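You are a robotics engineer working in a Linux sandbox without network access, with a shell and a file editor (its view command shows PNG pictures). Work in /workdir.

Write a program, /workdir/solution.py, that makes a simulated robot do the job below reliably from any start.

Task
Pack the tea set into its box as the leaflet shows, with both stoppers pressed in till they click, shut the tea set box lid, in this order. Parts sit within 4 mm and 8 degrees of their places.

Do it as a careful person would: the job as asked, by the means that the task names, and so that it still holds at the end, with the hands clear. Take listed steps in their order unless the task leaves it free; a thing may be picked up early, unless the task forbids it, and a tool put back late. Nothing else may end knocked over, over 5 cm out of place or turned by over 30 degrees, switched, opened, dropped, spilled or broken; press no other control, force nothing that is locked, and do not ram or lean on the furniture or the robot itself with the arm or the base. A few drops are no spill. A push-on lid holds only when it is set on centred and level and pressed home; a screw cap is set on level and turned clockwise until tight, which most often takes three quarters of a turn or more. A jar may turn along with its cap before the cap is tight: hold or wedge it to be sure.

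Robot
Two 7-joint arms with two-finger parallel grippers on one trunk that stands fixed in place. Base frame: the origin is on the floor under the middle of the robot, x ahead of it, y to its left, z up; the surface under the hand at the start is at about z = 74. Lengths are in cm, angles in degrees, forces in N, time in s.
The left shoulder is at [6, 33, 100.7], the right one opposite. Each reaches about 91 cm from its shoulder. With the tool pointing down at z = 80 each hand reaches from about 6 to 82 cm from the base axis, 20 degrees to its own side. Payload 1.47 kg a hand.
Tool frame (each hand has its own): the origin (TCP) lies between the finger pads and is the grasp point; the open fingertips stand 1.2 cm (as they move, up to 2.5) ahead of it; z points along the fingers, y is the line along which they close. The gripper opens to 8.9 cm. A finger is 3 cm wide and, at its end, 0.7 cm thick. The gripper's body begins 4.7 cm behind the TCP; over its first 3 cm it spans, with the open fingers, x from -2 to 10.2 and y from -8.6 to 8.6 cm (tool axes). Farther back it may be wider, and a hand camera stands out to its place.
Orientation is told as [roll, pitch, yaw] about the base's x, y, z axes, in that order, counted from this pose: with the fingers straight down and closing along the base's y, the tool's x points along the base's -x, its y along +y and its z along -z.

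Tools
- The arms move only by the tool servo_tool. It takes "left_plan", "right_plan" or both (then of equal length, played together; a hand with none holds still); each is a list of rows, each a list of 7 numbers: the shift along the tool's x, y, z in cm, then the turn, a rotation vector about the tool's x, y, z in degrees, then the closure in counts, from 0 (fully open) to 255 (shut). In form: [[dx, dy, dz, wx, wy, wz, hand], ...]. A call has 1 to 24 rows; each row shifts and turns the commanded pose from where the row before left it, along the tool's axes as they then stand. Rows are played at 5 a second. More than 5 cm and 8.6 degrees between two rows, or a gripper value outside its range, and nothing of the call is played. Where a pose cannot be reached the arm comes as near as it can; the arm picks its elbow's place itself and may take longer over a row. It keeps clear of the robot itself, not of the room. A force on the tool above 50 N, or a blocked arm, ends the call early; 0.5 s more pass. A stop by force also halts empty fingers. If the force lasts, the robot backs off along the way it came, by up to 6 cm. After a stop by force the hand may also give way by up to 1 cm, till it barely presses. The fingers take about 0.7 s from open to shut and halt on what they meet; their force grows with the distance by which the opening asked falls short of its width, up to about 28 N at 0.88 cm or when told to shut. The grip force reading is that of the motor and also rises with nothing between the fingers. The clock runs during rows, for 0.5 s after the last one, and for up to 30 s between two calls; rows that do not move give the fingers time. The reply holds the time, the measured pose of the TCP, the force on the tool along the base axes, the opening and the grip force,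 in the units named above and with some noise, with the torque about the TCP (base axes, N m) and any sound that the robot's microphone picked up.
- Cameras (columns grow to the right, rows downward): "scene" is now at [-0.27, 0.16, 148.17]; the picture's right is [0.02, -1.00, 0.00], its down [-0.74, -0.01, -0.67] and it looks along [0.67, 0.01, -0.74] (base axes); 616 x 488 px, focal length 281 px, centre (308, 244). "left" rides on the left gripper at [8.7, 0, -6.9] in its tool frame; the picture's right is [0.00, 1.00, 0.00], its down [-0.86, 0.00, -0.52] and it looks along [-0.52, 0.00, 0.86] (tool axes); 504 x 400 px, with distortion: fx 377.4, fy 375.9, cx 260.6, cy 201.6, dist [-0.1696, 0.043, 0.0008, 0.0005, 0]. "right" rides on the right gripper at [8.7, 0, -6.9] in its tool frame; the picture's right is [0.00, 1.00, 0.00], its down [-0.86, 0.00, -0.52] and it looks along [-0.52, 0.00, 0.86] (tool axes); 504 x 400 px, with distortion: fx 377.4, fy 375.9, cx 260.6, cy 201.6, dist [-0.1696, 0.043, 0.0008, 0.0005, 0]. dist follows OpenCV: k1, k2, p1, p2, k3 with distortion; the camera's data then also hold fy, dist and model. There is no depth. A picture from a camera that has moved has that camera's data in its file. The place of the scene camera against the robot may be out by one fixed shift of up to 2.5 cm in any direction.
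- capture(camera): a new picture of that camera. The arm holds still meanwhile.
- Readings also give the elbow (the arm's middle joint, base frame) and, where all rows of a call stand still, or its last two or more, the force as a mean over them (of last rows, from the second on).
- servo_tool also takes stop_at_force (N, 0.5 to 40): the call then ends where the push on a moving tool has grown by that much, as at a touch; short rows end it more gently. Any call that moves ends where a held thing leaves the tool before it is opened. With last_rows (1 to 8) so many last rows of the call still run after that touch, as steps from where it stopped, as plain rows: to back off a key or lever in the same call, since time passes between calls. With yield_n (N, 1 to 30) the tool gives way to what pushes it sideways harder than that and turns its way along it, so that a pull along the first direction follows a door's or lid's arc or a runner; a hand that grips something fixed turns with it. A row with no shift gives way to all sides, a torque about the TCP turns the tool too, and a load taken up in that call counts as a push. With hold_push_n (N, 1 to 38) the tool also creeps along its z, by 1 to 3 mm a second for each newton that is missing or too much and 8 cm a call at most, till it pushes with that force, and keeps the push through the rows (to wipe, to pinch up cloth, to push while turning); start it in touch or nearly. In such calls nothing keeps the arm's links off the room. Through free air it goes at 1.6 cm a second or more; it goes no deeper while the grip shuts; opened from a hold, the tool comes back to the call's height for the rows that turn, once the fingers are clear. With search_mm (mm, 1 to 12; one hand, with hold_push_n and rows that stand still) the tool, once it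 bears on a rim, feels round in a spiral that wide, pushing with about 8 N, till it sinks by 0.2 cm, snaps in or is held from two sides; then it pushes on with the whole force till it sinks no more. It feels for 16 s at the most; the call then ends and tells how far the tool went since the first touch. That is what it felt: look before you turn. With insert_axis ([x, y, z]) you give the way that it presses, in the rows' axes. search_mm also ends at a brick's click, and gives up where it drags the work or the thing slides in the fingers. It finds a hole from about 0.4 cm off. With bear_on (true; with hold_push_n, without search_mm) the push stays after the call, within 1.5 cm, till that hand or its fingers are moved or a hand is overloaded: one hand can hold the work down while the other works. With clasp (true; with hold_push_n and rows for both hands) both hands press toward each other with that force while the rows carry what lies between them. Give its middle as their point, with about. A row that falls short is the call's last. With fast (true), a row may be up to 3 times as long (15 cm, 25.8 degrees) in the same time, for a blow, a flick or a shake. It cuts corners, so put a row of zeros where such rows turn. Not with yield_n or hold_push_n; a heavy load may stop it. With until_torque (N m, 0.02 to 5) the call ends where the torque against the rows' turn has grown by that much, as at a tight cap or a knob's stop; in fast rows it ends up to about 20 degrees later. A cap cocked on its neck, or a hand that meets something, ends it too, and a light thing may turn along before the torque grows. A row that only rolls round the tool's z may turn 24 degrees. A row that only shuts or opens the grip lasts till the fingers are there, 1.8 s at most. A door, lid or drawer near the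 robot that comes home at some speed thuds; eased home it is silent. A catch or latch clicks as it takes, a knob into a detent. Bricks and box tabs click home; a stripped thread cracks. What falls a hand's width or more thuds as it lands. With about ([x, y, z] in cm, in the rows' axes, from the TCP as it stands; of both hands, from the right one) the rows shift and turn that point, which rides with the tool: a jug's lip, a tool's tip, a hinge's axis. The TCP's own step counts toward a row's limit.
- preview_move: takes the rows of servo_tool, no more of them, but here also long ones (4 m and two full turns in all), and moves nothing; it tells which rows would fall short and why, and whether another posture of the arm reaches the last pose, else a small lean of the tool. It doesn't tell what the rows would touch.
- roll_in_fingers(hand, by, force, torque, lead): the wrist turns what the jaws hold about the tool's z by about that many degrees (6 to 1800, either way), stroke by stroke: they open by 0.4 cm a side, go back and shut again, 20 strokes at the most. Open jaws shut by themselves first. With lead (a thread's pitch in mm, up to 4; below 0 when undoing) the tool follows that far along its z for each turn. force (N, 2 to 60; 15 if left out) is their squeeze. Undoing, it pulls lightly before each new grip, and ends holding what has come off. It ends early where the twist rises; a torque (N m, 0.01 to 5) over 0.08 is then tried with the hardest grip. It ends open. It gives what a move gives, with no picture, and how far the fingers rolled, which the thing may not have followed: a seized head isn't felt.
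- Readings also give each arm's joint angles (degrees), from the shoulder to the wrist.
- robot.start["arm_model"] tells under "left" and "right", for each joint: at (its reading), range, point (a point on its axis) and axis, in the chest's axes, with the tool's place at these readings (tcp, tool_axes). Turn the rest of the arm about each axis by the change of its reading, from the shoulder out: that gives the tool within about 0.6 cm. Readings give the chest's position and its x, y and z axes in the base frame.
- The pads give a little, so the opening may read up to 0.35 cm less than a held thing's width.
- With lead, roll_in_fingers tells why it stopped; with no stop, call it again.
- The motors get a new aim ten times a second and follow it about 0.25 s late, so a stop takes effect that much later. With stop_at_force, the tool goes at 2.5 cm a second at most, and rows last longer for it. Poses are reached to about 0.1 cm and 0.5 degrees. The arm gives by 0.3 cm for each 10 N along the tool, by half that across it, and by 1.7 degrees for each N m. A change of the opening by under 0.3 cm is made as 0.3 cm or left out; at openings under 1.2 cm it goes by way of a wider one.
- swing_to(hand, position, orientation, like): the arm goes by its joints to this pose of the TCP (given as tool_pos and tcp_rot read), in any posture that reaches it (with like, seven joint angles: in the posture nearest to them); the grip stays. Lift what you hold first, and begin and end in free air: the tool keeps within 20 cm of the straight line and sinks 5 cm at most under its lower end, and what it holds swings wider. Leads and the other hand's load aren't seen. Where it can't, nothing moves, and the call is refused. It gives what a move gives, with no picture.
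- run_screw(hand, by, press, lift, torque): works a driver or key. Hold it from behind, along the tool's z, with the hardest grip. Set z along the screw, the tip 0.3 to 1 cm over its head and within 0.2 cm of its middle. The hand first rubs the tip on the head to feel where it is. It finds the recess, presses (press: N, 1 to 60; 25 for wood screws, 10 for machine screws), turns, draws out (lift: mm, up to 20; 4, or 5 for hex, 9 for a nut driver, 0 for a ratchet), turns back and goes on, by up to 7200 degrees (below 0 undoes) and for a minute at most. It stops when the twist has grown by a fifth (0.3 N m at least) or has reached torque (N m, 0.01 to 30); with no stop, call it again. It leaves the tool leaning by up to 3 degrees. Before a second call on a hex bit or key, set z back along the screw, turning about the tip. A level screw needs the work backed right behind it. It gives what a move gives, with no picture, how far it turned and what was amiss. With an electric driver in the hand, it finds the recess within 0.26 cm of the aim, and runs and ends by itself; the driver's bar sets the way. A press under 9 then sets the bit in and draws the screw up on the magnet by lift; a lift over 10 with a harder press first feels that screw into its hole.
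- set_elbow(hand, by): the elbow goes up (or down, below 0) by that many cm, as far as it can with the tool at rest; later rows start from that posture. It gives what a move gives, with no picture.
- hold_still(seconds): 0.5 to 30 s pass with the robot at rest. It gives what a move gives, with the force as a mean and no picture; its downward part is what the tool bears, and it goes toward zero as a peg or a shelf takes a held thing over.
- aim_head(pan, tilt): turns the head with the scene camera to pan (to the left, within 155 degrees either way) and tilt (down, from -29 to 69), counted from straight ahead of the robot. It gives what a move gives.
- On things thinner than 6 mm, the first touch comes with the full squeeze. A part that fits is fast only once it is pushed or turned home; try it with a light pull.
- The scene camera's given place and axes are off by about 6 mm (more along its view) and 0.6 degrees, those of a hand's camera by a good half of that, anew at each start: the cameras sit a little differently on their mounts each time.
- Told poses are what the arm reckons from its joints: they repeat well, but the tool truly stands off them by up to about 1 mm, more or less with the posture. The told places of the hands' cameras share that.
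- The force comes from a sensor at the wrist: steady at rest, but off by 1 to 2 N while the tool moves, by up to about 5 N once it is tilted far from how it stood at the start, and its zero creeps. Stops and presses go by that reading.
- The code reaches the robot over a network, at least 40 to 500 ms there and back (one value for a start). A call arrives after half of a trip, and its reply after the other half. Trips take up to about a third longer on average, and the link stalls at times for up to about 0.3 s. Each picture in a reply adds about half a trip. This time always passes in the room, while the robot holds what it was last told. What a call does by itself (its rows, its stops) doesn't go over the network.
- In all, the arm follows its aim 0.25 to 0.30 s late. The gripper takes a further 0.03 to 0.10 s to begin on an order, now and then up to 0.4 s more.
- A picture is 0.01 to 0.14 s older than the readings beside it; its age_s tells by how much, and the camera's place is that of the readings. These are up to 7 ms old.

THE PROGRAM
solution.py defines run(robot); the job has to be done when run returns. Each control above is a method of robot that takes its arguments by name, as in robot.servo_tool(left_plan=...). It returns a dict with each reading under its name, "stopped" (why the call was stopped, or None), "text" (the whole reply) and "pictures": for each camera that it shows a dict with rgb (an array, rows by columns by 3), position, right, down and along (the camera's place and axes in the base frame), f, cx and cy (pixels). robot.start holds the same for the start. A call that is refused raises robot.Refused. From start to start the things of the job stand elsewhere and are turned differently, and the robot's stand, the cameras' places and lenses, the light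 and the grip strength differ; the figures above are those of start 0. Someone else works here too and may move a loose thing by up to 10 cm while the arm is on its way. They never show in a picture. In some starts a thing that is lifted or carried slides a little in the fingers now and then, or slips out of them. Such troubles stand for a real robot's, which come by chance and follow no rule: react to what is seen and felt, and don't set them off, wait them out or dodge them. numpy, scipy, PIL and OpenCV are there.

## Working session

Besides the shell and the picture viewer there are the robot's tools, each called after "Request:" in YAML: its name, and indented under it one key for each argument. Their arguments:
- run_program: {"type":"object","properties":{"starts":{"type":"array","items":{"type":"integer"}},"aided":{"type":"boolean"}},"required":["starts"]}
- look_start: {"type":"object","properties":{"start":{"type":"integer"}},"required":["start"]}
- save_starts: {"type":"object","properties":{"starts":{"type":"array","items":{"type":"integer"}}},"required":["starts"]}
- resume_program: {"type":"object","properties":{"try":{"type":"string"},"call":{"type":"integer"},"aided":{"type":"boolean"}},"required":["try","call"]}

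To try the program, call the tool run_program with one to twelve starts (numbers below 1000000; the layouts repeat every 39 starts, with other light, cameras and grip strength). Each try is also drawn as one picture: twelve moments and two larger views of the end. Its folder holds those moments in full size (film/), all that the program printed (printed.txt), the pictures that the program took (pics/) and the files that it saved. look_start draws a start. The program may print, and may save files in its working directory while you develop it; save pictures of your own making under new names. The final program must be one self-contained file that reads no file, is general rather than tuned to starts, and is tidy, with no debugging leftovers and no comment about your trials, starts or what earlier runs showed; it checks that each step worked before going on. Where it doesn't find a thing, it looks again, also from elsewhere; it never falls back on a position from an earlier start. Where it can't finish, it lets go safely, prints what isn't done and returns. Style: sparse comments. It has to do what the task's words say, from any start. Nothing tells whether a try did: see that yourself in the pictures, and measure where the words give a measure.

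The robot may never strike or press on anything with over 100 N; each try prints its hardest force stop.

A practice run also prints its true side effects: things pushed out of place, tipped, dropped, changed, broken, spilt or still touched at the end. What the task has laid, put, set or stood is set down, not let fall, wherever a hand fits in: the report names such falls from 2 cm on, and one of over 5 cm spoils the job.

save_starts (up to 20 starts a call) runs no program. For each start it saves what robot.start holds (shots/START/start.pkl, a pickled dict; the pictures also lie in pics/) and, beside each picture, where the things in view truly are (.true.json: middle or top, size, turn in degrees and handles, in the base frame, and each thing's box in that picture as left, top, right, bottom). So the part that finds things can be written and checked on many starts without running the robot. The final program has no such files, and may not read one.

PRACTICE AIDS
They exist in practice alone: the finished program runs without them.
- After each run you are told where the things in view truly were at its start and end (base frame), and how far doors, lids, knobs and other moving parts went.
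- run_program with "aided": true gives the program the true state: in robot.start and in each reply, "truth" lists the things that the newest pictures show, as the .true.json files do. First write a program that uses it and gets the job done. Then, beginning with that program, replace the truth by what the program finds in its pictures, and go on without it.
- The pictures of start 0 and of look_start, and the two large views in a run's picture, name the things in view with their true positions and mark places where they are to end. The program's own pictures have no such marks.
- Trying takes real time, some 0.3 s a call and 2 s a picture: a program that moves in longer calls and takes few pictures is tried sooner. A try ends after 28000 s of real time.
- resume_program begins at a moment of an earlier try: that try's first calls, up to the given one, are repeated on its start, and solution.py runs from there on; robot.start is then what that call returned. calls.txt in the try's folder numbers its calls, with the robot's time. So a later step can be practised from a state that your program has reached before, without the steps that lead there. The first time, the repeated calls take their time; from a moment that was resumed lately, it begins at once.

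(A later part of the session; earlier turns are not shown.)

```bash
cd /workdir; wc -l src/*.py; cat src/g_job.py
```

```text
   349 src/a_models.py
   228 src/b_arm.py
   419 src/c_vision.py
    86 src/d_scene.py
   191 src/e_world.py
   371 src/f_plan.py
   657 src/g_job.py
  2301 total


# ---------------------------------------------------------------- the job

RESETTINGS = 2      # how often a part that does not sit well is put in anew
YIELDING = 0.03     # cm by which the hand gives way to the lid for each N


class Packer:
    def __init__(self, robot):
        self.robot, self.world = robot, World()
        self.arms = [Arm(robot, side) for side in SIDES]
        self.planner = Planner(self.world, self.arms)
        self.head_error, self.origins, self.resettings, self.lowering = np.zeros(3), {}, Counter(), []
        self.recent = []        # the views since a part was last taken
        self.examined = []      # (kind, place) where a fallen part was looked for
        self.fell = {}          # where a part of each kind has last left the hand by itself

    def free_arms(self):
        return [arm for arm in self.arms if arm not in self.planner.holds]

    # Moving and looking

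    def go(self, arm, goal, opening=None):
        opening = arm.opening if opening is None else opening
        arm.grip(min(opening, arm.opening))
        for posture in self.planner.route(arm, goal):
            stopped = arm.swing(posture)
            if stopped or norm(arm.pose[:3, 3] - posture[1][:3, 3]) > 1.5:
                raise Mishap(f'the {arm.side} hand did not arrive: {stopped}')
        arm.grip(opening)

    def park(self, arm):
        if norm(arm.state[:3] - arm.home[:3]) > 3:
            self.go(arm, arm.home)

    def travel(self, arm, goal, opening=None):
        for other in self.free_arms():
            if other is not arm:
                self.park(other)
        self.go(arm, goal, opening)

    def look(self, arm):
        view = arm.look()
        view.solids = self.world.solids()
        for holder, balls in self.planner.holds.items():
            if holder is not arm:
                view.cover_balls(balls[:, :3], balls[:, 3] - 1.5)
        self.recent = self.recent[-40:] + [view]
        return view

    def viewpoints(self, arm, targets, distance):
        """Free states, at random, from which the hand's camera looks at the targets."""
        random = self.planner.random
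        states = np.c_[np.zeros((len(targets), 3)), random.uniform(-180, 180, len(targets)),
                       random.choice([0, 15, 31, 31, 45, 60, 75], len(targets))]
        camera = tool_frame(states) @ CAMERA
        states = arm.chain.unwound(shifted(states, targets - distance * camera[:, :3, 2] - camera[:, :3, 3]))
        states = states[(states[:, 2] > TABLE + 11) & (np.abs(states[:, 3] - arm.chain.azimuth(states)) < 150)]
        return states[self.planner.room(arm, states, OPEN, least=3) > 3] if len(states) else states

    def imagine(self, arm, state):
        return arm.wide_view.but(pose=tool_frame(state) @ CAMERA, solids=self.world.solids())

    def look_from_head(self):
        picture = self.robot.capture(camera='scene')['pictures']['scene']
        scene = View(picture, np.median(View(picture).tone[..., :2], (0, 1)))
        scene.pose = frame(self.head_error) @ scene.told
        return scene

    def spot_box(self):
        """Find the open box with the head's camera, which is turned if it has to be."""
        for aim in (None, (0, 45), (25, 45), (-25, 45), (0, 30)):
            if aim:
                self.robot.aim_head(pan=aim[0], tilt=aim[1])
            scene = self.look_from_head()
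            box, _, match = find_box(scene)
            if match > 0.75:
                return scene, box
        raise Mishap('the open box was not found')

    def prepare(self):
        for arm in self.arms[::-1]:
            arm.swing(arm.posture_at(arm.home))
            arm.wide_view = arm.look()
        scene, box = self.spot_box()
        self.world.box = box
        self.world.furnish(scene)
        views = []
        for arm in self.arms:
            views += self.calibrate(arm)
            self.head_error = self.world.box[:3, 3] - box[:3, 3]
            scene.pose = frame(self.head_error) @ scene.told
            self.world.furnish(scene)
        for view in views:
            view.solids = self.world.solids()
            self.world.note(view)

    def calibrate(self, arm):
        """Look at the box from several sides, to find both it and how the camera sits on the hand."""
        world, views, boxes, headings = self.world, [], [], []
        for distance in (36, 21, 33, 21, 30, 36):
            targets = apply(world.box, self.planner.random.uniform((-9, -8, FOAM), (9, 3, FOAM), (400, 3)))
            edges = apply(world.box, BOX_EDGES[::8, 0])

            def merit(state):
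                new = min((abs(wrap(state[3] - other)) for other in headings), default=0)
                return np.sqrt(self.imagine(arm, state).shows(edges).mean()) * (60 + new) - 0.3 * abs(state[4] - 20)

            state = max(self.viewpoints(arm, targets, distance), key=merit, default=None)
            if state is None:
                continue
            self.travel(arm, state, OPEN)
            view = self.look(arm)
            view.solids = view.solids[1:]
            box, agree = find_pockets(view, world.box, 1.2 if views else 4.5)
            if agree > 0.4:
                world.box = box
                views.append(view)
                boxes.append(box)
                headings.append(state[3])
            if len(views) == 4:
                break
        if len(views) < 2:
            raise Mishap(f'the {arm.side} camera could not make out the box')
        arm.eye, world.box = fit_mount(views, boxes)
        around = apply(world.box, outline(rectangle(-23, 23, -16, 11, 0), 1, True)[:, 0])
        tints = np.vstack([view.sample(view.project(around[view.shows(around)]))[:, :2] for view in views])
        arm.balance = np.nanmedian(tints, 0)
        for view in views:
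            view.tone[..., :2] -= arm.balance
        return views

    def survey(self, enough, passes=1):
        """Look over the table till enough() holds or nothing is left to see."""
        world = self.world
        for _ in range(20):
            doubtful = [part.at for part in world.loose() if not part.sure and world.missing()[part.kind]]
            wanted = np.vstack([world.cells[(world.seen < passes) & world.on_table(world.cells, 2)][::3], *doubtful * 60])
            if enough() or not len(wanted):
                break
            options = []
            for arm in self.free_arms():
                targets = self.planner.random.choice(wanted, 450)
                for state in self.viewpoints(arm, targets, 35 if passes == 1 else 27)[:90]:
                    effort = 150 + norm((state - arm.state) * [1, 1, 1, 0.2, 0.4]) + 0.7 * abs(state[4] - 31)
                    gain = world.in_view(self.imagine(arm, state), wanted).sum()
                    options.append((gain / effort, arm, state))
            merit, arm, state = max(options, key=lambda option: option[0], default=(0, None, None))
            if merit == 0:
                break
            self.travel(arm, state, OPEN)
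            world.note(self.look(arm))
        return enough()

    def close_up(self, point, distance=22, besides=()):
        """A picture of a place from near by: from above, or from another side than these views."""
        def effort(arm, state):
            along = (tool_frame(state) @ CAMERA)[:3, 2]
            askew = max((100 * along @ view.pose[:3, 2] for view in besides), default=0.5 * abs(state[4] - 31))
            return norm((state - arm.state) * [1, 1, 1, 0.2, 0.4]) + 4 * askew

        options = [(arm, state) for arm in self.free_arms()
                   for state in self.viewpoints(arm, np.tile(point, (300, 1)), distance)
                   if self.world.in_view(self.imagine(arm, state), point[None])[0]]
        if not options:
            raise Mishap('no hand can get a close look')
        arm, state = min(options, key=lambda option: effort(*option))
        self.travel(arm, state, OPEN)
        return self.look(arm)

    def refit_box(self, view, load=None):
        world, covered = self.world, view.covered.copy()
        for part in world.parts + [load] * bool(load):
            view.paint(apply(part.pose, part.kind.hull), covered, grow=3)
        view = view.but(covered=covered, solids=view.solids[1:])
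        if view.shows(apply(world.box, BOX_EDGES[:, 0])).sum() > 30:
            box, agree = follow_box(view, world.box)
            if agree > 0.5:
                world.set_box(box)
                world.checked = False
            elif agree < 0.35 and not world.checked:
                world.in_doubt = True
                raise Mishap('the box is not where it was')

    def check_box(self):
        """See from the head where the box stands and at which angle its lid rests."""
        world = self.world
        for arm in self.arms:
            self.park(arm)
        box, world.angle, match = find_box(self.look_from_head(), world.box)
        if match > 0.8 and norm(twist(inverse(world.box) @ box) * [1, 1, 0, 0, 0, 0.3]) > 1:
            world.set_box(box)
        world.in_doubt, world.checked = False, True

    # Taking and putting

    def reach_for(self, part, target):
        """Bring a hand over the part and look at it from there. Gives the way to move it."""
        for looks in range(4):
            way = self.planner.way(part, target, self.free_arms())
            if way is None:
                raise Mishap(f'no grip for the {part.kind.name}')
            hover = shifted(way.take, UP * HOVER)
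            if looks and norm((way.arm.state - hover) * [1, 1, 1, 0.06, 0.06]) < 1.5:
                break
            self.travel(way.arm, hover, part.gape)
            if looks < 3:
                self.inspect(self.look(way.arm), part)
        return way

    def inspect(self, view, part):
        kind = part.kind
        if not self.world.on_table(part.at):
            self.measure(view, part, 0.02)
            return
        sightings = judge(view, [(other, part.pose) for other in KINDS if other.colour == kind.colour])
        if sightings:
            part.weight = 0
            self.world.update(part, view, sightings)
        if not any(one.kind is kind and one.score > 0.35 for one in sightings):
            self.world.forget(part, 14)
            self.world.note(view)
        if part.kind is not kind or part not in self.world.parts:
            raise Mishap(f'the {kind.name} is not where it was seen')

    def take(self, part, way):
        arm, kind, world = way.arm, part.kind, self.world
        arm.align(shifted(way.take, UP * 3))
        if arm.line(way.take, 0.5, stop_at_force=6) and arm.state[2] > way.take[2] + 0.3:
            self.give_way(arm, way.take, f'the fingers met something at the {kind.name}')
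        arm.grip(part.width - SQUEEZE)
        width = float(arm.read('opening'))
        if not part.width - 0.6 < width < part.width + 0.5:
            if world.on_table(part.at):
                world.mirages += [(kind, part.at)] * (width < arm.opening + 0.2)
                world.forget(part, 14)
            arm.grip(part.gape)
            self.give_way(arm, way.take, f'the fingers missed the {kind.name}')
        tool = arm.pose
        across = (part.at - tool[:3, 3]) @ tool[:3, 1] * tool[:3, 1]
        turn = wrap(arm.state[3] - yaw_of(part.pose), 180) if kind is SCOOP else 0
        arm.load = Part(kind, inverse(tool) @ frame(-across) @ part.pose @ frame(turn=turn))
        world.parts.remove(part)
        self.origins[arm], self.recent = (part, way), []
        if stopped := arm.line(shifted(way.take, UP * HOVER), 1.0):
            raise Mishap(f'lifting the {kind.name} was stopped: {stopped}')

    def give_way(self, arm, state, reason):
        self.planner.setbacks.append((arm, state))
        arm.line(shifted(arm.state, UP * (state[2] + HOVER - arm.state[2])))
        raise Mishap(reason)

    def sight_load(self, arm, jolted):
        """Measure how the held part sits in the fingers. Gives the picture and the part's pose."""
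        view, tool, load = self.look(arm), arm.pose, arm.load
        kind, width = load.kind, float(arm.read('opening'))
        if not arm.holds_load():
            raise Mishap(f'the {kind.name} slipped out of the fingers')
        tip = tip_ahead(width)
        fingers = [cuboid(tool, (-1.55, 1.55), y, (tip - 5, tip + 0.05))
                   for y in ((width / 2, width / 2 + 1.3), (-width / 2 - 1.3, -width / 2))]
        close, pose = view.but(covered=0 * view.covered, solids=fingers), tool @ load.pose
        pads, turn = frame(apply(pose, UP * kind.contact), arm.state[3]), bool(kind.period)
        rough = fit_part(close, kind, pose, (0.5, 0.1, 0.5, 1, 5, 0), (1.0, 0.5, 0.2), False, pads)[0]
        firm, slid = (fit_part(close, kind, start, (0.08, 0.05, 0.05, 0.3, 1 + 2 * jolted, 2 * turn), (0.25, 0.15, 0.1), True, pads)
                      for start in (pose, rough))
        pose, agree = slid if slid[1] > firm[1] + 0.15 else firm
        if agree > 0.4:
            load.pose = inverse(tool) @ pose
        return view, Part(kind, tool @ load.pose)

    def aim(self, arm, target, heading):
        """The state at which the held part stands upright at the target."""
        held, period = arm.load.pose, arm.load.kind.period
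        state = np.array([0, 0, 0, heading, upright_tilt(held)])
        if period:
            state[3] += wrap(yaw_of(target) - yaw_of(tool_frame(state) @ held), period)
        return shifted(state, target[:3, 3] - (tool_frame(state) @ held)[:3, 3])

    def put(self, way, seat):
        """Lower the held part into its seat, feeling past any rim that it meets."""
        arm, world, kind = way.arm, self.world, seat.kind
        arm.sounds, nudge = '', np.zeros(3)
        for attempt in range(5):
            self.refit_box(*self.sight_load(arm, attempt > 0))
            target = world.seat_pose(seat)
            if seat.host:
                host = next(part for part in world.parts if part.kind is seat.host)
                target[:2, 3] = apply(host.pose, seat.at)[:2]
            goal = shifted(self.aim(arm, target, way.put[3]), nudge)
            goal[2] = max(goal[2], way.put[2] + way.short - (0.1 if way.short else 1))
            depth = 1.0 if seat.host else FOAM - seat.at[2]
            if stopped := arm.align(shifted(goal, UP * (depth + 0.5 - way.short))):
                raise Mishap(f'lowering the {kind.name} was stopped: {stopped}')
            margin = 0.45 if kind in STOPPERS or way.short else 0.2
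            away = self.feel_down(arm, shifted(goal, UP * margin), apply(target, UP * depth))
            if away is not None:
                nudge += 0.16 * away
            elif self.press_home(arm, goal):
                part = Part(kind, target, seat=seat)
                self.release(arm, part)
                return part
            arm.line(shifted(goal, UP * HOVER), 1.0)
< truncated lines 314-345 >
....pose, agree = fit_part(view, kind, part.pose, (0.3, 0.3, rise, 2, 2, 4 * (kind is SCOOP)), (0.5, 0.25, 0.12))
        if len(kind.marks) and kind is not POT_LID:
            turned, clarity = turn_of(view, kind, part.pose)
            part.pose = turned if clarity > 0.15 else part.pose
        return agree

    def sits_well(self, view, part):
        """Whether a packed part is as the leaflet shows."""
        agree = self.measure(view, part, 0.12)
        off = inverse(self.world.seat_pose(part.seat)) @ part.pose
        return (agree > 0.4 and norm(off[:3, 3]) < 0.4 and lean_of(off) < (1.5 if part.kind is SCOOP else 5)
                and abs(wrap(yaw_of(off), part.kind.period or 1)) < 6)

    def carry(self, way):
        try:
            self.go(way.arm, shifted(way.put, UP * HOVER))
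        except Mishap:
            if way.arm.holds_load():
                self.planner.setbacks.append((way.arm, way.put))
            raise

    def pack(self, part, seat):
        way = self.reach_for(part, self.world.seat_pose(seat))
        self.take(part, way)
        self.carry(way)
        part = self.put(way, seat)
        if not self.sits_well(self.look(way.arm), part) and part.kind not in STOPPERS:
            part.seat, part.trust, part.pose[2, 3] = None, 1.0, self.world.seat_pose(seat)[2, 3]
            raise Mishap(f'the {part.kind.name} does not sit well')

    def stage(self, part, seat):
        """Move the part to a place on the table from which it can be packed."""
        if way := self.planner.righting(part, self.free_arms()):
            self.travel(way.arm, shifted(way.take, UP * HOVER), part.gape)
        elif (target := self.planner.staging(part, self.free_arms(), seat)) is not None:
            way = self.reach_for(part, target)
        else:
            return self.tow(part)
        self.take(part, way)
        self.carry(way)
        self.set_down(way.arm, part, way.put)
        return True

    def tow(self, part):
        """Pull and turn a scoop that cannot be gripped as it lies."""
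        planner, world, arms = self.planner, self.world, self.free_arms()
        if not planner.towing(part, arms):
            return False
        world.note(self.close_up(part.at))
        for _ in range(4):
            part = next(iter(world.loose(SCOOP)), None)
            if not (plan := part and planner.taking_cost(part, arms) == np.inf and planner.towing(part, arms)):
                break
            arm, states = plan
            self.travel(arm, states[0], 0)
            on_top = arm.line(states[1], 0.4, stop_at_force=2)
            lift = arm.state[2] - states[1, 2] - 0.35 if on_top else 0
            if arm.follow(tool_frame(shifted(states[1:], UP * lift)), stop_at_force=12):
                planner.setbacks.append((arm, states[1]))
            arm.line(shifted(arm.state, UP * 3))
            world.forget(part, 14)
            world.note(self.close_up(part.at))
        return True

    def set_down(self, arm, part, goal):
        arm.line(shifted(goal, UP * 1.5), 1.0)
        arm.line(goal, 0.25, stop_at_force=3)
        pose = arm.pose @ arm.load.pose
        if part.toppled:
            arm.let_go()
            return self.seek(arm, replace(part, pose=pose))
        part.pose = frame([*pose[:2, 3], TABLE], yaw_of(pose) if part.kind.period else 0)
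        part.weight = part.turn_weight = 0
        part.trust = 1.0
        self.release(arm, part)
        self.world.note(self.look(arm))

    # The lid

    def take_lid(self, move):
        arm, world, handle, move.shy, move.give = move.arm, self.world, move.handle, 0, np.zeros(2)
        self.travel(arm, backed_off(move.state(world.box, world.angle), HOVER), handle.gape)
        self.refit_box(self.look(arm))
        state = move.state(world.box, world.angle)
        arm.align(backed_off(state, 2.5))
        move.idle = arm.read('wrist_force')
        if arm.line(state, 0.5, stop_at_force=3):
            move.shy = min(norm((arm.state - state)[:3]) + 0.2, 0.7)
            arm.line(move.state(world.box, world.angle), 0.5, stop_at_force=3)
        if norm((arm.state - state)[:3]) < 0.9:
            arm.grip(max(handle.width - 0.6, 0.1))
        self.check_lid(move, 'the fingers missed the lid')
        self.planner.holds[arm] = arm.balls(arm.posture)

    def check_lid(self, move, reason, failed=False):
        if failed or abs(move.arm.read('opening') - move.handle.width) > 0.2:
            self.planner.setbacks.append((move.arm, move.arm.state))
            self.let_lid_go(move.arm)
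            self.world.in_doubt = not self.planner.holds
            raise Mishap(reason)

    def let_lid_go(self, arm):
        arm.grip(min(arm.opening + 2.2, OPEN))
        self.planner.holds.pop(arm, None)
        self.lowering = self.lowering if self.planner.holds else []
        arm.line(backed_off(arm.state, HOVER), 1.0)

    def swing_lid(self, move):
        """Lead the lid; the hand keeps hold of it unless it ends open or shut."""
        world, arm, end = self.world, move.arm, move.angles[-1]
        for other in set(self.arms) - {arm}:
            if other in self.planner.holds:
                self.let_lid_go(other)
            self.park(other)
        angles = np.linspace(world.angle, np.clip(end, 4, LID_OPEN - 2), 2 + int(abs(end - world.angle) / 4))[1:]
        for stretch in np.array_split(angles, (len(angles) + 1) // 2):
            stopped = arm.follow(tool_frame([move.state(world.box, angle) for angle in stretch]))
            world.angle = stretch[-1]
            self.check_lid(move, 'the lid got away from the hand', stopped)
            # The box is light, so the hand yields to any pull in the lid's plane.
            pull = (arm.read('wrist_force') - move.idle) @ lid_frame(world.box, world.angle)[:3, :2]
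            move.give = move.give + np.clip(YIELDING * pull, -0.3, 0.3)
        world.angle, self.planner.holds[arm] = end, arm.balls(arm.posture)
        if end == 0:
            arm.follow(tool_frame([move.state(world.box, angle) for angle in np.linspace(3.6, -0.8, 16)]), stop_at_force=7)
            if arm.state[2] > move.state(world.box, 2.8)[2]:
                self.check_lid(move, 'something keeps the lid from shutting', True)
        if end in (0, LID_OPEN):
            self.let_lid_go(arm)

    def lower_lid(self, moves):
        for move in moves:
            self.take_lid(move)
            self.lowering.append(move)
            self.swing_lid(move)

    def raise_lid(self):
        """Play backward the moves that have lowered the lid."""
        while self.lowering:
            move = self.lowering[-1].reversed()
            if move.arm not in self.planner.holds:
                self.take_lid(move)
            self.swing_lid(move)
            self.lowering = self.lowering[:-1]

    @contextmanager
    def lid_lowered(self, moves):
        self.lower_lid(moves)
        yield
        self.raise_lid()

    def seat_for(self, part):
        return next((seat for seat in self.world.empty_seats() if seat.kind is part.kind), None)

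    def clear_behind_lid(self, wanted):
        """Lower the lid and fetch what stands behind it."""
        planner, world = self.planner, self.world
        blocked = [part for part in world.loose() if part is wanted
                   or (part.sure and self.seat_for(part) and planner.taking_cost(part, self.arms) == np.inf)]
        options = []
        for moves, angle, holds in planner.lowerings():
            with planner.supposing(angle, holds):
                costs = {part: planner.taking_cost(part, self.free_arms()) for part in blocked}
                if (planner.staging(wanted, self.free_arms(), self.seat_for(wanted)) is not None
                        or planner.towing(wanted, self.free_arms()) or planner.righting(wanted, self.free_arms())):
                    effort = sum(min(cost, 5) for cost in costs.values()) + sum(move.cost + 2 for move in moves)
                    options.append((effort, moves, costs))
        if options:
            _, moves, costs = min(options, key=lambda option: option[0])
            with self.lid_lowered(moves):
                for part in sorted(blocked, key=costs.get):
                    if part in world.parts and self.stage(part, self.seat_for(part)) and part not in world.parts:
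                        for towed in world.loose(SCOOP):
                            self.stage(towed, self.seat_for(towed))
        return bool(options)

    def bring_lid_to(self, angle):
        self.raise_lid()
        if self.world.in_doubt:
            self.check_box()
        if self.world.angle != angle:
            moves = self.planner.lid_moves(self.arms, 0)
            if not moves:
                raise Mishap('no grip on the lid')
            if angle:
                self.lowering = moves
                self.raise_lid()
            else:
                self.lower_lid(moves)
            self.check_box()
            if self.world.angle != angle:
                raise Mishap('the lid did not stay where it was led')

    # The whole

    def find(self, kind):
        """Loose parts of this kind; looks for them if none is known."""
        world = self.world

        def known():
            return any(part.sure for part in world.loose(kind))

        if not self.survey(known) and not self.survey(known, 2):
            lowest = {tuple(holds): moves for moves, _, holds in list(self.planner.lowerings())[::-1]}
            for moves in sorted(lowest.values(), key=len):
                if not known() and world.hidden_by_lid():
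                    with self.lid_lowered(moves):
                        self.survey(known, 2)
        if not known() and not self.examine(kind, self.fell.get(kind, world.box[:3, 3])):
            world.seen[:] = 0
            self.survey(known)
        return [part for part in world.loose(kind) if part.sure] or world.loose(kind)

    def fill(self, seat):
        parts = self.find(seat.kind)
        if not parts:
            raise Mishap(f'no {seat.kind.name} was found')
        if inside := [part for part in parts if not self.world.on_table(part.at)]:
            parts = inside
            self.resettings[seat] += 1
            if self.resettings[seat] > RESETTINGS and not parts[0].toppled:
                parts[0].seat = seat
                return
        ways = {part: way for part in parts if (way := self.planner.way(part, self.world.seat_pose(seat), self.arms))}
        if ways:
            self.pack(min(ways, key=lambda part: ways[part].cost), seat)
        elif not any(self.stage(part, seat) or self.clear_behind_lid(part) for part in parts):
            self.survey(lambda: False)
            raise Mishap(f'the {seat.kind.name} cannot be reached')

    def recover(self, arm):
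        """Empty the hand: set its part back where it was taken, or look for one that has slipped out."""
        if arm.load is None:
            return
        part, way = self.origins[arm]
        if arm.holds_load():
            with suppress(Mishap):
                self.go(arm, shifted(way.take, UP * HOVER))
                return self.set_down(arm, part, way.take)
        if arm.holds_load():
            arm.line(shifted(arm.state, UP * (way.take[2] - arm.state[2])), 0.5, stop_at_force=3)
            return self.release(arm, replace(part, pose=arm.pose @ arm.load.pose))
        lost, arm.load = replace(part, pose=arm.pose @ arm.load.pose), None
        self.seek(arm, lost)

    def seek(self, arm, lost):
        """See where and how a part has come to rest that was last known in this hand."""
        world, self.fell[lost.kind], self.recent, self.examined = self.world, lost.at, [], []
        world.forget(lost, 20)
        arm.line(shifted(arm.state, UP * 5))
        self.close_up(np.array([*lost.at[:2], TABLE + FOAM]), 30)
        self.examine(lost.kind, lost.at)

    def examine(self, kind, near):
        """Look from several sides at what could be a fallen part. Gives whether it was found."""
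        world = self.world
        points = np.reshape(world.strays(self.recent, kind), (-1, 3))
        for _ in range(4):
            for other, tried in self.examined:
                points = points[(norm(points - tried) > 3) | (other is not kind)]
            if not len(points):
                break
            sightings = (norm(points[:, None] - points) < 2.5).sum(1)
            point, views = points[(norm(points - near) / 12 - np.log(sightings)).argmin()], []
            self.examined.append((kind, point))
            with suppress(Mishap):
                for _ in range(3):
                    views.append(self.close_up(point + 2 * UP, 21, views))
            pose, match = any_way_up(views, kind, point, world.on_table(point)) if views else (None, 0)
            if match > 0.33:
                part = Part(kind, pose, {kind: 1e3}, 1.0)
                world.parts = [other for other in world.parts if other.seat or not within(other.at, [part])] + [part]
                world.note(views[0])
                return True
        return False

    def attempt(self, step, *arguments):
        """Whether the step went through. If not, the hands are emptied."""
        try:
            step(*arguments)
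        except (Mishap, self.robot.Refused) as mishap:
            print(f'Setback: {mishap}')
            for arm in self.arms:
                with suppress(Mishap, self.robot.Refused):
                    self.recover(arm)
            return False
        return True

    def work(self):
        world, tries = self.world, Counter()
        if not any(self.attempt(self.prepare) for _ in range(2)):
            return
        self.attempt(self.survey, lambda: not world.missing())
        for limit in (6, 10):
            while seat := next((seat for seat in world.empty_seats() if tries[seat] < limit and world.ready_for(seat)), None):
                tries[seat] += 1
                if self.attempt(self.bring_lid_to, LID_OPEN):
                    self.attempt(self.fill, seat)
        for _ in range(0 if world.empty_seats() else 5):
            self.attempt(self.bring_lid_to, 0)

    def finish(self):
        """Let go of everything, take the hands away and tell what is not done."""
        for arm in self.arms:
            self.attempt(self.recover, arm)
        self.attempt(self.raise_lid)
        for arm in self.arms:
            if arm in self.planner.holds:
                self.attempt(self.let_lid_go, arm)
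            self.attempt(self.park, arm)
        undone = [f'the {seat.kind.name} is not packed' for seat in self.world.empty_seats()]
        undone += [f'the {seat.kind.name} may not sit right' for seat, count in self.resettings.items() if count > RESETTINGS]
        undone += ['the lid is not shut'] * bool(self.world.angle or self.world.in_doubt)
        print('Not done: ' + '; '.join(undone) if undone else 'The tea set is packed and the lid is shut.')


def run(robot):
    packer = Packer(robot)
    try:
        packer.work()
    finally:
        packer.finish()
```

```bash
cd /workdir/dev; cat b8.py; cat build.sh; cat ed.py; ls /workdir/runs | tail -8
```

```text
def _work(pk):
    w = pk.world
    pk.prepare(); pk.survey(lambda: not w.missing())
    pk.attempt(pk.bring_lid_to, 0); _print('shut', w.angle)
    pk.attempt(pk.bring_lid_to, LID_OPEN); _print('open', w.angle)
    for moves, angle, holds in list(pk.planner.lowerings()):
        if angle == 20 and len(moves) > 1:
            def f():
                with pk.lid_lowered(moves): pass
            pk.attempt(f); pk.check_box(); _print('lowered and raised', w.angle)
_Packer.work = _work; _Packer.finish = lambda s: None
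#!/bin/sh
cd /workdir; cat src/*.py > solution.py; [ "$1" = final ] || cat dev/trace.py >> solution.py; python3 -c "import ast;ast.parse(open('solution.py').read())"
def sub(f,a,b,n=1):
    f='/workdir/'+f; s=open(f).read(); assert s.count(a)>=1,(f,a); open(f,'w').write(s.replace(a,b,n))
def cut(f,a,b,new):
    f='/workdir/'+f; s=open(f).read(); i=s.index(a); j=s.index(b,i+1) if b else len(s); open(f,'w').write(s[:i]+new+s[j:])
A,B,C,D,E,F,G,T='src/a_models.py src/b_arm.py src/c_vision.py src/d_scene.py src/e_world.py src/f_plan.py src/g_job.py dev/trace.py'.split()
038_start69
039_start48
040_start48
041_start48
042_start48
043_start42
043_start54
043_start65
```

```bash
cd /workdir; cat src/f_plan.py
```

```text
# ---------------------------------------------------------------- planning

LEANS = (0, 20, 70, 90)     # at which a toppled part is let go, the first that can be reached
TILTS = np.array([0, 12, 24, 36, 48, 60, -12.0])
TRUNK = np.array([(x, y, z, 8) for x, y in ((6, 33), (6, -33), (2, 0)) for z in (78, 88, 98)], float)


def hand_balls(opening, load):
    """The hand with what it holds, and with the leeway that each of its pieces needs."""
    balls = np.r_[finger_balls(opening), BODY_BALLS]
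    balls[:, 3] += np.clip(0.12 * (-1 - balls[:, 2]), 0, 1)
    return np.r_[balls, np.c_[apply(load.pose, load.kind.hull), np.full(len(load.kind.hull), 0.05)]] if load else balls


def grip_state(kind, pose, heading, tilt):
    """Tool states at which the pads bear on the part at the height of its contact."""
    s, c = np.abs(sin(tilt)) + 1e-6, cos(tilt)
    h = np.maximum(kind.contact - kind.tips, 1.2 * s)
    x = np.minimum(h / (2 * s) - 1.5, 0) * np.sign(tilt)
    z = tip_ahead(kind.width) - np.where(h < 3 * s, h / 2, h - 1.5 * s) / c
    states = np.c_[np.zeros((len(tilt), 3)), heading, tilt]
    R = tool_frame(states)
    return shifted(states, apply(pose, (0, 0, kind.contact)) - R[:, :3, 0] * x[:, None] - R[:, :3, 2] * z[:, None])


@dataclass
class Way:
    """How one arm takes a part and where it brings it."""
    cost: float
    arm: Arm
    take: np.ndarray
    put: np.ndarray
    short: float                # how far over its place the part has to be let go


@dataclass
class LidMove:
    """How one arm leads the lid from one angle to another."""
    cost: float
    arm: Arm
    handle: Handle
    stance: np.ndarray          # heading against the box, and the handle's place across the pad
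    angles: np.ndarray
    tilts: np.ndarray
    shy: float = 0              # by how much the fingers stay back, after they touched the lid
    give: np.ndarray = field(default_factory=lambda: np.zeros(2))       # how far they yield in the lid's plane
    idle: np.ndarray = None     # the force that the free hand reads

    def state(self, box, angle):
        order = np.argsort(self.angles)
        options = np.array([[*self.stance, np.interp(angle, self.angles[order], self.tilts[order])]])
        state = backed_off(lid_pinch(box, angle, self.handle, options)[0], self.shy)
        return self.arm.chain.unwound(shifted(state, lid_frame(box, angle)[:3, :2] @ self.give))

    def reversed(self):
        return replace(self, angles=self.angles[::-1], tilts=self.tilts[::-1])


def pinch(point, heading, width, options):
    """States that have the point just behind the fingertips, for options (turn, place across the pad, tilt)."""
    states = np.c_[np.zeros((len(options), 3)), heading + options[:, 0], options[:, 2]]
    R = tool_frame(states)
    return shifted(states, point - R[:, :3, 0] * options[:, 1:2] - R[:, :3, 2] * (tip_ahead(width) - 0.5))


def lid_pinch(box, angle, handle, options):
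    return pinch(apply(lid_frame(box, angle), handle.point), yaw_of(box), handle.width, options)


def upright_tilt(held):
    """The tool's tilt at which a part, given by its pose in the tool frame, stands upright."""
    return np.degrees(np.arctan2(held[0, 2], -held[2, 2]))


def lazy_path(length, passable, budget):
    """A short path from node 0 to node 1, for which only so many edges are tried."""
    length, known = length + 0.8, {}
    while len(known) < budget:
        before, path = dijkstra(length, indices=0, return_predecessors=True)[1], [1]
        while path[0] > 0:
            path.insert(0, int(before[path[0]]))
        if path[0] < 0:
            break
        for i, j in itertools.pairwise(path):
            if (i, j) not in known:
                known[i, j] = passable(i, j)
            if not known[i, j]:
                for node in (i, j):
                    longer = length[node] > 0.7 * length[i, j]
                    length[node, longer] += 0.05
                    length[longer, node] += 0.05
                length[i, j] = np.inf
                break
        else:
            return path
    return None


@contextmanager
def moved(part, pose):
    was, part.pose = part.pose, pose
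    try:
        yield
    finally:
        part.pose = was


class Planner:
    def __init__(self, world, arms):
        self.world, self.arms = world, arms
        self.parked = {arm: arm.balls(arm.posture_at(arm.home)) for arm in arms}
        self.holds = {}         # the arms that hold the lid, with the room they take up
        self.setbacks = []      # (arm, state) at which something went wrong
        self.random = np.random.default_rng(0)

    def robot_balls(self, arm):
        return np.vstack([TRUNK] + [taken for other, taken in {**self.parked, **self.holds}.items() if other is not arm])

    def hand_room(self, arm, poses, opening, load, ignore=None):
        balls = hand_balls(opening, load)
        return self.world.gaps(apply(poses, balls[:, :3]), balls[:, 3], self.robot_balls(arm), ignore)

    def link_room(self, arm, joints):
        return self.world.gaps(*arm.chain.balls(joints), self.robot_balls(arm)[len(TRUNK):]) - 1

    def room(self, arm, states, opening, load=None, ignore=None, least=0.0):
        """The clearance at each state, negative where it collides or is out of reach."""
        gap = self.hand_room(arm, tool_frame(states), opening, load, ignore)
        free = np.flatnonzero(gap > least)
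        if len(free):
            joints, reached = arm.chain.solve(states[free])
            gap[free] = np.where(reached, np.minimum(gap[free], self.link_room(arm, joints)), -1)
        return gap

    def route(self, arm, goal):
        """Postures from where the arm is to the goal, with a free swing from each to the next."""
        ends = np.array([arm.state, arm.chain.unwound(goal)])
        stops = [arm.posture, arm.posture_at(ends[1])]

        def clearance(joints, poses):
            return np.minimum(self.hand_room(arm, poses, arm.opening, arm.load), self.link_room(arm, joints))

        end_poses = np.array([stop[1] for stop in stops])
        slack = clearance(np.array([stop[0] for stop in stops]), end_poses) - 0.15

        def needed(poses):
            away = norm(((poses[:, None] - end_poses) * [4, 4, 4, 1]).reshape(len(poses), 2, 16))
            return np.minimum((slack + 0.15 * away).min(1), 1.5)

        def free(a, b):
            joints, poses = arm.chain.sweep(a, b)
            path = poses[:, :3, 3]
            return (norm(path - np.linspace(path[0], path[-1], len(path))).max() < 17
                    and path[:, 2].min() > min(path[0, 2], path[-1, 2]) - 4
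                    and (clearance(joints, poses) > needed(poses)).all())

        if free(*stops):
            return stops[1:]
        lid = cuboid(lid_frame(self.world.box, self.world.angle), (-HALF_X - 5, HALF_X + 5), (-9, 2 * HALF_Y + 4), (0, LID_DEPTH))
        for count, shyness in ((150, 0.1), (300, 0.03), (0, 0), (500, 0)):
            states = np.vstack([self.waypoints(ends, count, arm.load is not None), *arm.trail[-12:] * (arm.load is None)])
            states = states[self.room(arm, states, arm.opening, arm.load) > needed(tool_frame(states))]
            nodes = stops + list(zip(arm.chain.solve(states)[0], tool_frame(states)) if len(states) else ())
            joints, places = np.array([node[0] for node in nodes]), np.r_[ends, states][:, :3]
            length = np.abs(joints[:, None] - joints).max(2) + 0.02 * norm(places[:, None] - places)
            length += 20 * ~np.array([in_sight(place, places, [lid]) for place in places])
            # A load is carried low, where a slip does least harm.
            height = np.maximum(places[:, 2] - ends[0, 2] - 1, 0) * shyness * (arm.load is not None)
            if path := lazy_path(length * (1 + height[:, None] + height), lambda i, j: free(nodes[i], nodes[j]), 300 + count):
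                return [nodes[k] for k in path[1:]]
        raise Mishap('no free way for the hand')

    def waypoints(self, ends, count, level):
        share = self.random.random((count, 1))
        turned = np.clip(share + self.random.normal(0, 0.6, (count, 1)), 0, 1)
        nodes = ends[0] + np.c_[share, share, share, turned, turned] * (ends[1] - ends[0])
        noise = self.random.normal(size=(count, 5)) * self.random.choice([3, 8, 18], (count, 1))
        noise[:, 2] = np.abs(noise[:, 2]) * self.random.choice([0.2, 1.3], count)
        nodes += noise * [1, 1, 1, 2, 0 if level else 1]
        near = [move for end in ends for d in (1.5, 3, 5, 9, 15, 24, 34) for move in (shifted(end, UP * d), backed_off(end, d))]
        return np.r_[nodes[nodes[:, 0] > 24], near]

    def misgivings(self, arm, states):
        return 3 * sum(norm((states - state) * [1, 1, 1, 0.1, 0.15]) < 3.5 for other, state in self.setbacks if other is arm)

    def grips(self, arm, part, pose, may_drop):
        """For each heading and tilt: the tool state, its cost, and how far it has to stay above."""
        kind = part.kind
        options = grid(list(kind.askew), TILTS)
        states = arm.chain.unwound(grip_state(kind, pose, yaw_of(pose) + options[:, 0], options[:, 1]))
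        cost, short = np.repeat([*kind.askew.values()], len(TILTS)) + 0.0, np.zeros(len(states))
        for height in (HOVER, 2.5, 1.2, 0.9, 0.6, 0.3, 0):
            alive = np.flatnonzero(np.isfinite(cost) & (short == 0))
            if len(alive):
                lifted = shifted(states[alive], UP * height)
                gap = self.room(arm, lifted, part.gape, ignore=part)
                if height < 1:
                    gap = np.minimum(gap, self.hand_room(arm, tool_frame(lifted), kind.width, None, part))
                stop = (gap <= 0.08) & (height < 0.7) & may_drop
                short[alive[stop]] = height + 0.3
                cost[alive] += np.where(stop | (gap > 0.08), -0.25 * np.clip(gap, 0, 1.5), np.inf)
        wrist = norm(backed_off(states, 24.7)[:, :3] - arm.chain.shoulder)
        twist = np.abs(states[:, 3] - arm.chain.azimuth(states))
        cost += (0.025 * np.abs(options[:, 1]) + 2 * short + 0.08 * np.maximum(wrist - 58, 0)
                 + 0.02 * np.maximum(twist - 130, 0))
        cost += np.inf if part.toppled else self.misgivings(arm, states)
        shape = (-1, len(TILTS))
        return states.reshape(*shape, 5), cost.reshape(shape), short.reshape(shape)

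    def way(self, part, target, arms):
        """The best way to bring the part to the target pose in one grip, or None."""
        kind, ways = part.kind, []
        askew = np.array(list(kind.askew))
        mismatch = np.where(wrap(askew[:, None] - askew, kind.period or 15) == 0, 0, np.inf)
        for arm in arms:
            takes, taking, shy = self.grips(arm, part, part.pose, not self.world.on_table(part.at))
            if np.isfinite(taking).any():
                puts, putting, short = self.grips(arm, part, target, kind not in STOPPERS)
                away = np.abs(takes - arm.state)
                taking += 0.002 * away[..., 3] + 0.3 * (away[..., 3:].max(-1) > 8) + 0.4 * (norm(arm.state - arm.home) < 5)
                cost = taking[:, None] + putting + mismatch[..., None] + 0.003 * np.abs(takes[:, None, :, 3] - puts[..., 3])
                a, b, t = np.unravel_index(cost.argmin(), cost.shape)
                if np.isfinite(cost[a, b, t]):
                    take, put = shifted(takes[a, t], UP * shy[a, t]), shifted(puts[b, t], UP * shy[a, t])
                    ways.append(Way(cost[a, b, t], arm, take, put, max(short[b, t] - shy[a, t], 0)))
        return min(ways, key=lambda way: way.cost, default=None)

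    def taking_cost(self, part, arms):
        return min(self.grips(arm, part, part.pose, False)[1].min() for arm in arms)

    def staging(self, part, arms, seat):
        """A place on the table to which these arms can bring the part, and from which it can be packed."""
        world = self.world
        takers = [arm for arm in arms if self.taking_cost(part, [arm]) < np.inf]
        for spot, turn in itertools.product(world.free_spots(part) if takers else (), range(0, part.kind.period or 1, 45)):
            target = frame(spot, yaw_of(world.box) + turn)
            if all(norm(state[:2] - spot[:2]) > 4 for _, state in self.setbacks) and self.way(part, target, takers):
                with self.supposing(LID_OPEN, {}), moved(part, target):
                    if self.way(part, world.seat_pose(seat), self.arms):
                        return target
        return None

    def righting(self, part, arms):
        """The best way to set a toppled part on its foot or else to lay it within reach, or None."""
        kind, axis = part.kind, part.pose[:3, 2]
        options = grid(range(0, 360, 180 if norm(axis[:2]) > 0.15 else 30), (-0.9, 0, 0.9), np.arange(-42, 70, 6))
        grips = pinch(apply(part.pose, UP * kind.belly), bearing(axis), part.width, options)
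        places = np.array([(*spot, heading) for spot in self.world.free_spots(part) for heading in range(0, 360, 30)])

        def costs(arm, states, slack):
            gap = np.minimum(*(self.room(arm, shifted(states, UP * h), part.gape, ignore=part) for h in (slack, HOVER)))
            return np.where(gap > 0.1, self.misgivings(arm, states) - np.minimum(gap, 1), np.inf)

        for lean in LEANS if len(places) and part.toppled else ():
            ways = []
            for arm in arms:
                takes = arm.chain.unwound(grips)
                for take, taking in zip(takes, costs(arm, takes, 0) + np.abs(options[:, 1]) + 0.02 * np.abs(takes[:, 4] - 12)):
                    held = inverse(tool_frame(take)) @ part.pose
                    tilt = upright_tilt(held) - np.copysign(lean, upright_tilt(held))
                    if taking < np.inf and -44 < tilt < 70 and taking < 1 + min((way.cost for way in ways), default=9):
                        puts = np.c_[0 * places[:, :3], places[:, 3], np.full(len(places), tilt)]
                        poses = tool_frame(puts) @ held
                        body = apply(poses, kind.body[::4])
                        puts = arm.chain.unwound(shifted(puts, places[:, :3] - np.c_[body.mean(1)[:, :2], body[..., 2].min(1)]))
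                        outward = (poses[:, :2, 2] * (places[:, :2] - arm.chain.shoulder[:2])).sum(1)
                        cost = (taking + costs(arm, puts, 0.6) + 0.02 * abs(tilt - 12) + 0.05 * outward
                                + norm((puts - take)[:, :4] * [0.04, 0.04, 0, 0.008]) + np.linspace(0, 1.5, len(places)))
                        ways += [Way(cost.min(), arm, take, puts[cost.argmin()], 0)] * bool(cost.min() < np.inf)
            if ways:
                return min(ways, key=lambda way: way.cost)
        return None

    def towing(self, part, arms):
        """For a scoop that lies across the reach: an arm, and the states in which its shut fingers tow it.

        They hook one end round, or, where they cannot get behind it, stroke it nearer by its top.
        """
        def unhindered(poses):
            middle = apply(poses, grid(np.linspace(-4.5, 4.5, 5), [0], [2.5]))
            return poses[np.minimum.accumulate(self.world.gaps(middle, np.full(5, 1.2), TRUNK, part)) > 0]

        options = []
        for end, arm in itertools.product((1, -1), arms if part.kind is SCOOP else ()):
            far = np.sign(part.pose[:3, 1] @ (part.at - arm.chain.shoulder))
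            poses, costs = unhindered(np.array([part.pose @ frame((-5 * end, 0, 0), -far * end * a) @ frame((5 * end, 0, 0))
                                                for a in range(0, 56, 5)])), []
            for pose in poses:
                with moved(part, pose):
                    costs.append(min(self.taking_cost(part, [arm]), 5))
            paths = [(np.mean(costs[last - 2:last + 2]) + 0.1 * last, apply(poses[:last + 1], [(4 * end, 2 * far, 1.5)])[:, 0], 1.15)
                     for last in range(3, len(poses)) if costs[last] < 5]
            if len(unhindered(part.pose[None] @ frame((0, -2.2 * far, 0)))):
                paths.append((9, apply(part.pose, [(4 * end, (0.8 - d) * far, 1.5) for d in range(5)]), 0.7))
            for cost, path, dip in paths:
                if (states := self.towing_states(part, arm, path, dip)) is not None:
                    options.append((cost + self.misgivings(arm, states[1]), arm, states))
        return min(options, key=lambda option: option[0])[1:] if options else None

    def towing_states(self, part, arm, path, dip):
        """States that lower the near face of the shut fingers onto the path and lead it along, or None."""
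        tilts, path = np.arange(14, 53, 2), np.r_[path[:1] + UP * HOVER, path]
        face = np.c_[0 * tilts - 1.5, 0 * tilts, tip_ahead(0) - dip / cos(tilts)]
        for swivel in (0, 20, -20, 40, -40):
            states = np.c_[np.zeros((len(tilts), 3)), 0 * tilts + bearing(part.at - arm.chain.shoulder) + swivel, tilts]
            states = np.array([shifted(states, point - apply(tool_frame(states), face[:, None])[:, 0]) for point in path])
            free = self.room(arm, states.reshape(-1, 5), 0, ignore=part).reshape(len(path), -1) > 0.1
            choice = np.where(free, np.abs(tilts - 34), np.inf).argmin(1)
            if free.any(1).all() and np.abs(np.diff(tilts[choice])).max() < 7:
                return states[np.arange(len(path)), choice]
        return None

    @contextmanager
    def supposing(self, angle, holds):
        before = self.world.angle, self.holds
        self.world.angle, self.holds = angle, holds
        try:
            yield
        finally:
            self.world.angle, self.holds = before

    def lid_move(self, arm, handle, start, end, holds):
        """The best way to lead the lid down by this handle, or None; at the start other arms may hold it."""
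        tilts, angles = np.arange(-20, 91, 4), np.linspace(start, end, min(10, 1 + (start - end) // 4))
        options = grid((90,) if handle.follows else (90, -90), handle.places, tilts)
        change = np.abs(tilts[:, None] - tilts - 4 * handle.follows)
        history, costs = [], options[:, 1].reshape(-1, len(tilts))**4
        for angle in angles:
            states = arm.chain.unwound(lid_pinch(self.world.box, angle, handle, options))
            with self.supposing(angle, holds if angle == start else {}):
                gap = self.room(arm, states, handle.gape)
                if angle in (start, end):
                    gap[self.room(arm, backed_off(states, HOVER), handle.gape) < 0.1] = -1
            reach = np.maximum(norm(backed_off(states, 24.7)[:, :3] - arm.chain.shoulder) - 58, 0)
            here = 0.015 * reach + 1.5 * np.maximum(0.5 - gap, 0) + self.misgivings(arm, states)
            here = np.where(gap > 0.12, here, np.inf).reshape(costs.shape)
            total = costs[:, None, :] + np.where(change < 13, (0.02 if handle.follows else 0.003) * change**2, np.inf)
            history.append(total.argmin(2))
            costs = total.min(2) + here
            if not np.isfinite(costs).any():
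                return None
        row, column = np.unravel_index(costs.argmin(), costs.shape)
        columns = [column]
        for choice in history[:0:-1]:
            columns.insert(0, choice[row, columns[0]])
        return LidMove(costs.min(), arm, handle, options[row * len(tilts), :2], angles, tilts[columns])

    def taken_up(self, move):
        """The room that the arm takes up at the end of its move."""
        return {move.arm: move.arm.balls(move.arm.posture_at(move.state(self.world.box, move.angles[-1])))}

    def lid_moves(self, arms, end):
        """Moves after which one of these arms has the lid at this angle by its tab.

        Where the tab of the open lid is too far off, the other arm first brings it nearer by the lid's side.
        """
        plans = [[move] for arm in arms if (move := self.lid_move(arm, TAB, LID_OPEN, end, {}))]
        for (helper, arm), side, angle in itertools.product(itertools.permutations(self.arms), LID_SIDES, (92, 84, 68, 60)):
            if arm in arms and all(len(plan) > 1 for plan in plans):
                first = self.lid_move(helper, side, LID_OPEN, angle, {})
                if second := first and self.lid_move(arm, TAB, angle, end, self.taken_up(first)):
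                    plans.append([first, second])
        return min(plans, key=lambda plan: sum(move.cost for move in plan), default=[])

    def lowerings(self):
        """Ways to get the lid out of the way: its moves, the angle, and the arm that holds it there."""
        for arm, angle in itertools.product(self.arms, (20, 45)):
            if moves := self.lid_moves([arm], angle):
                yield moves, angle, self.taken_up(moves[-1])
```

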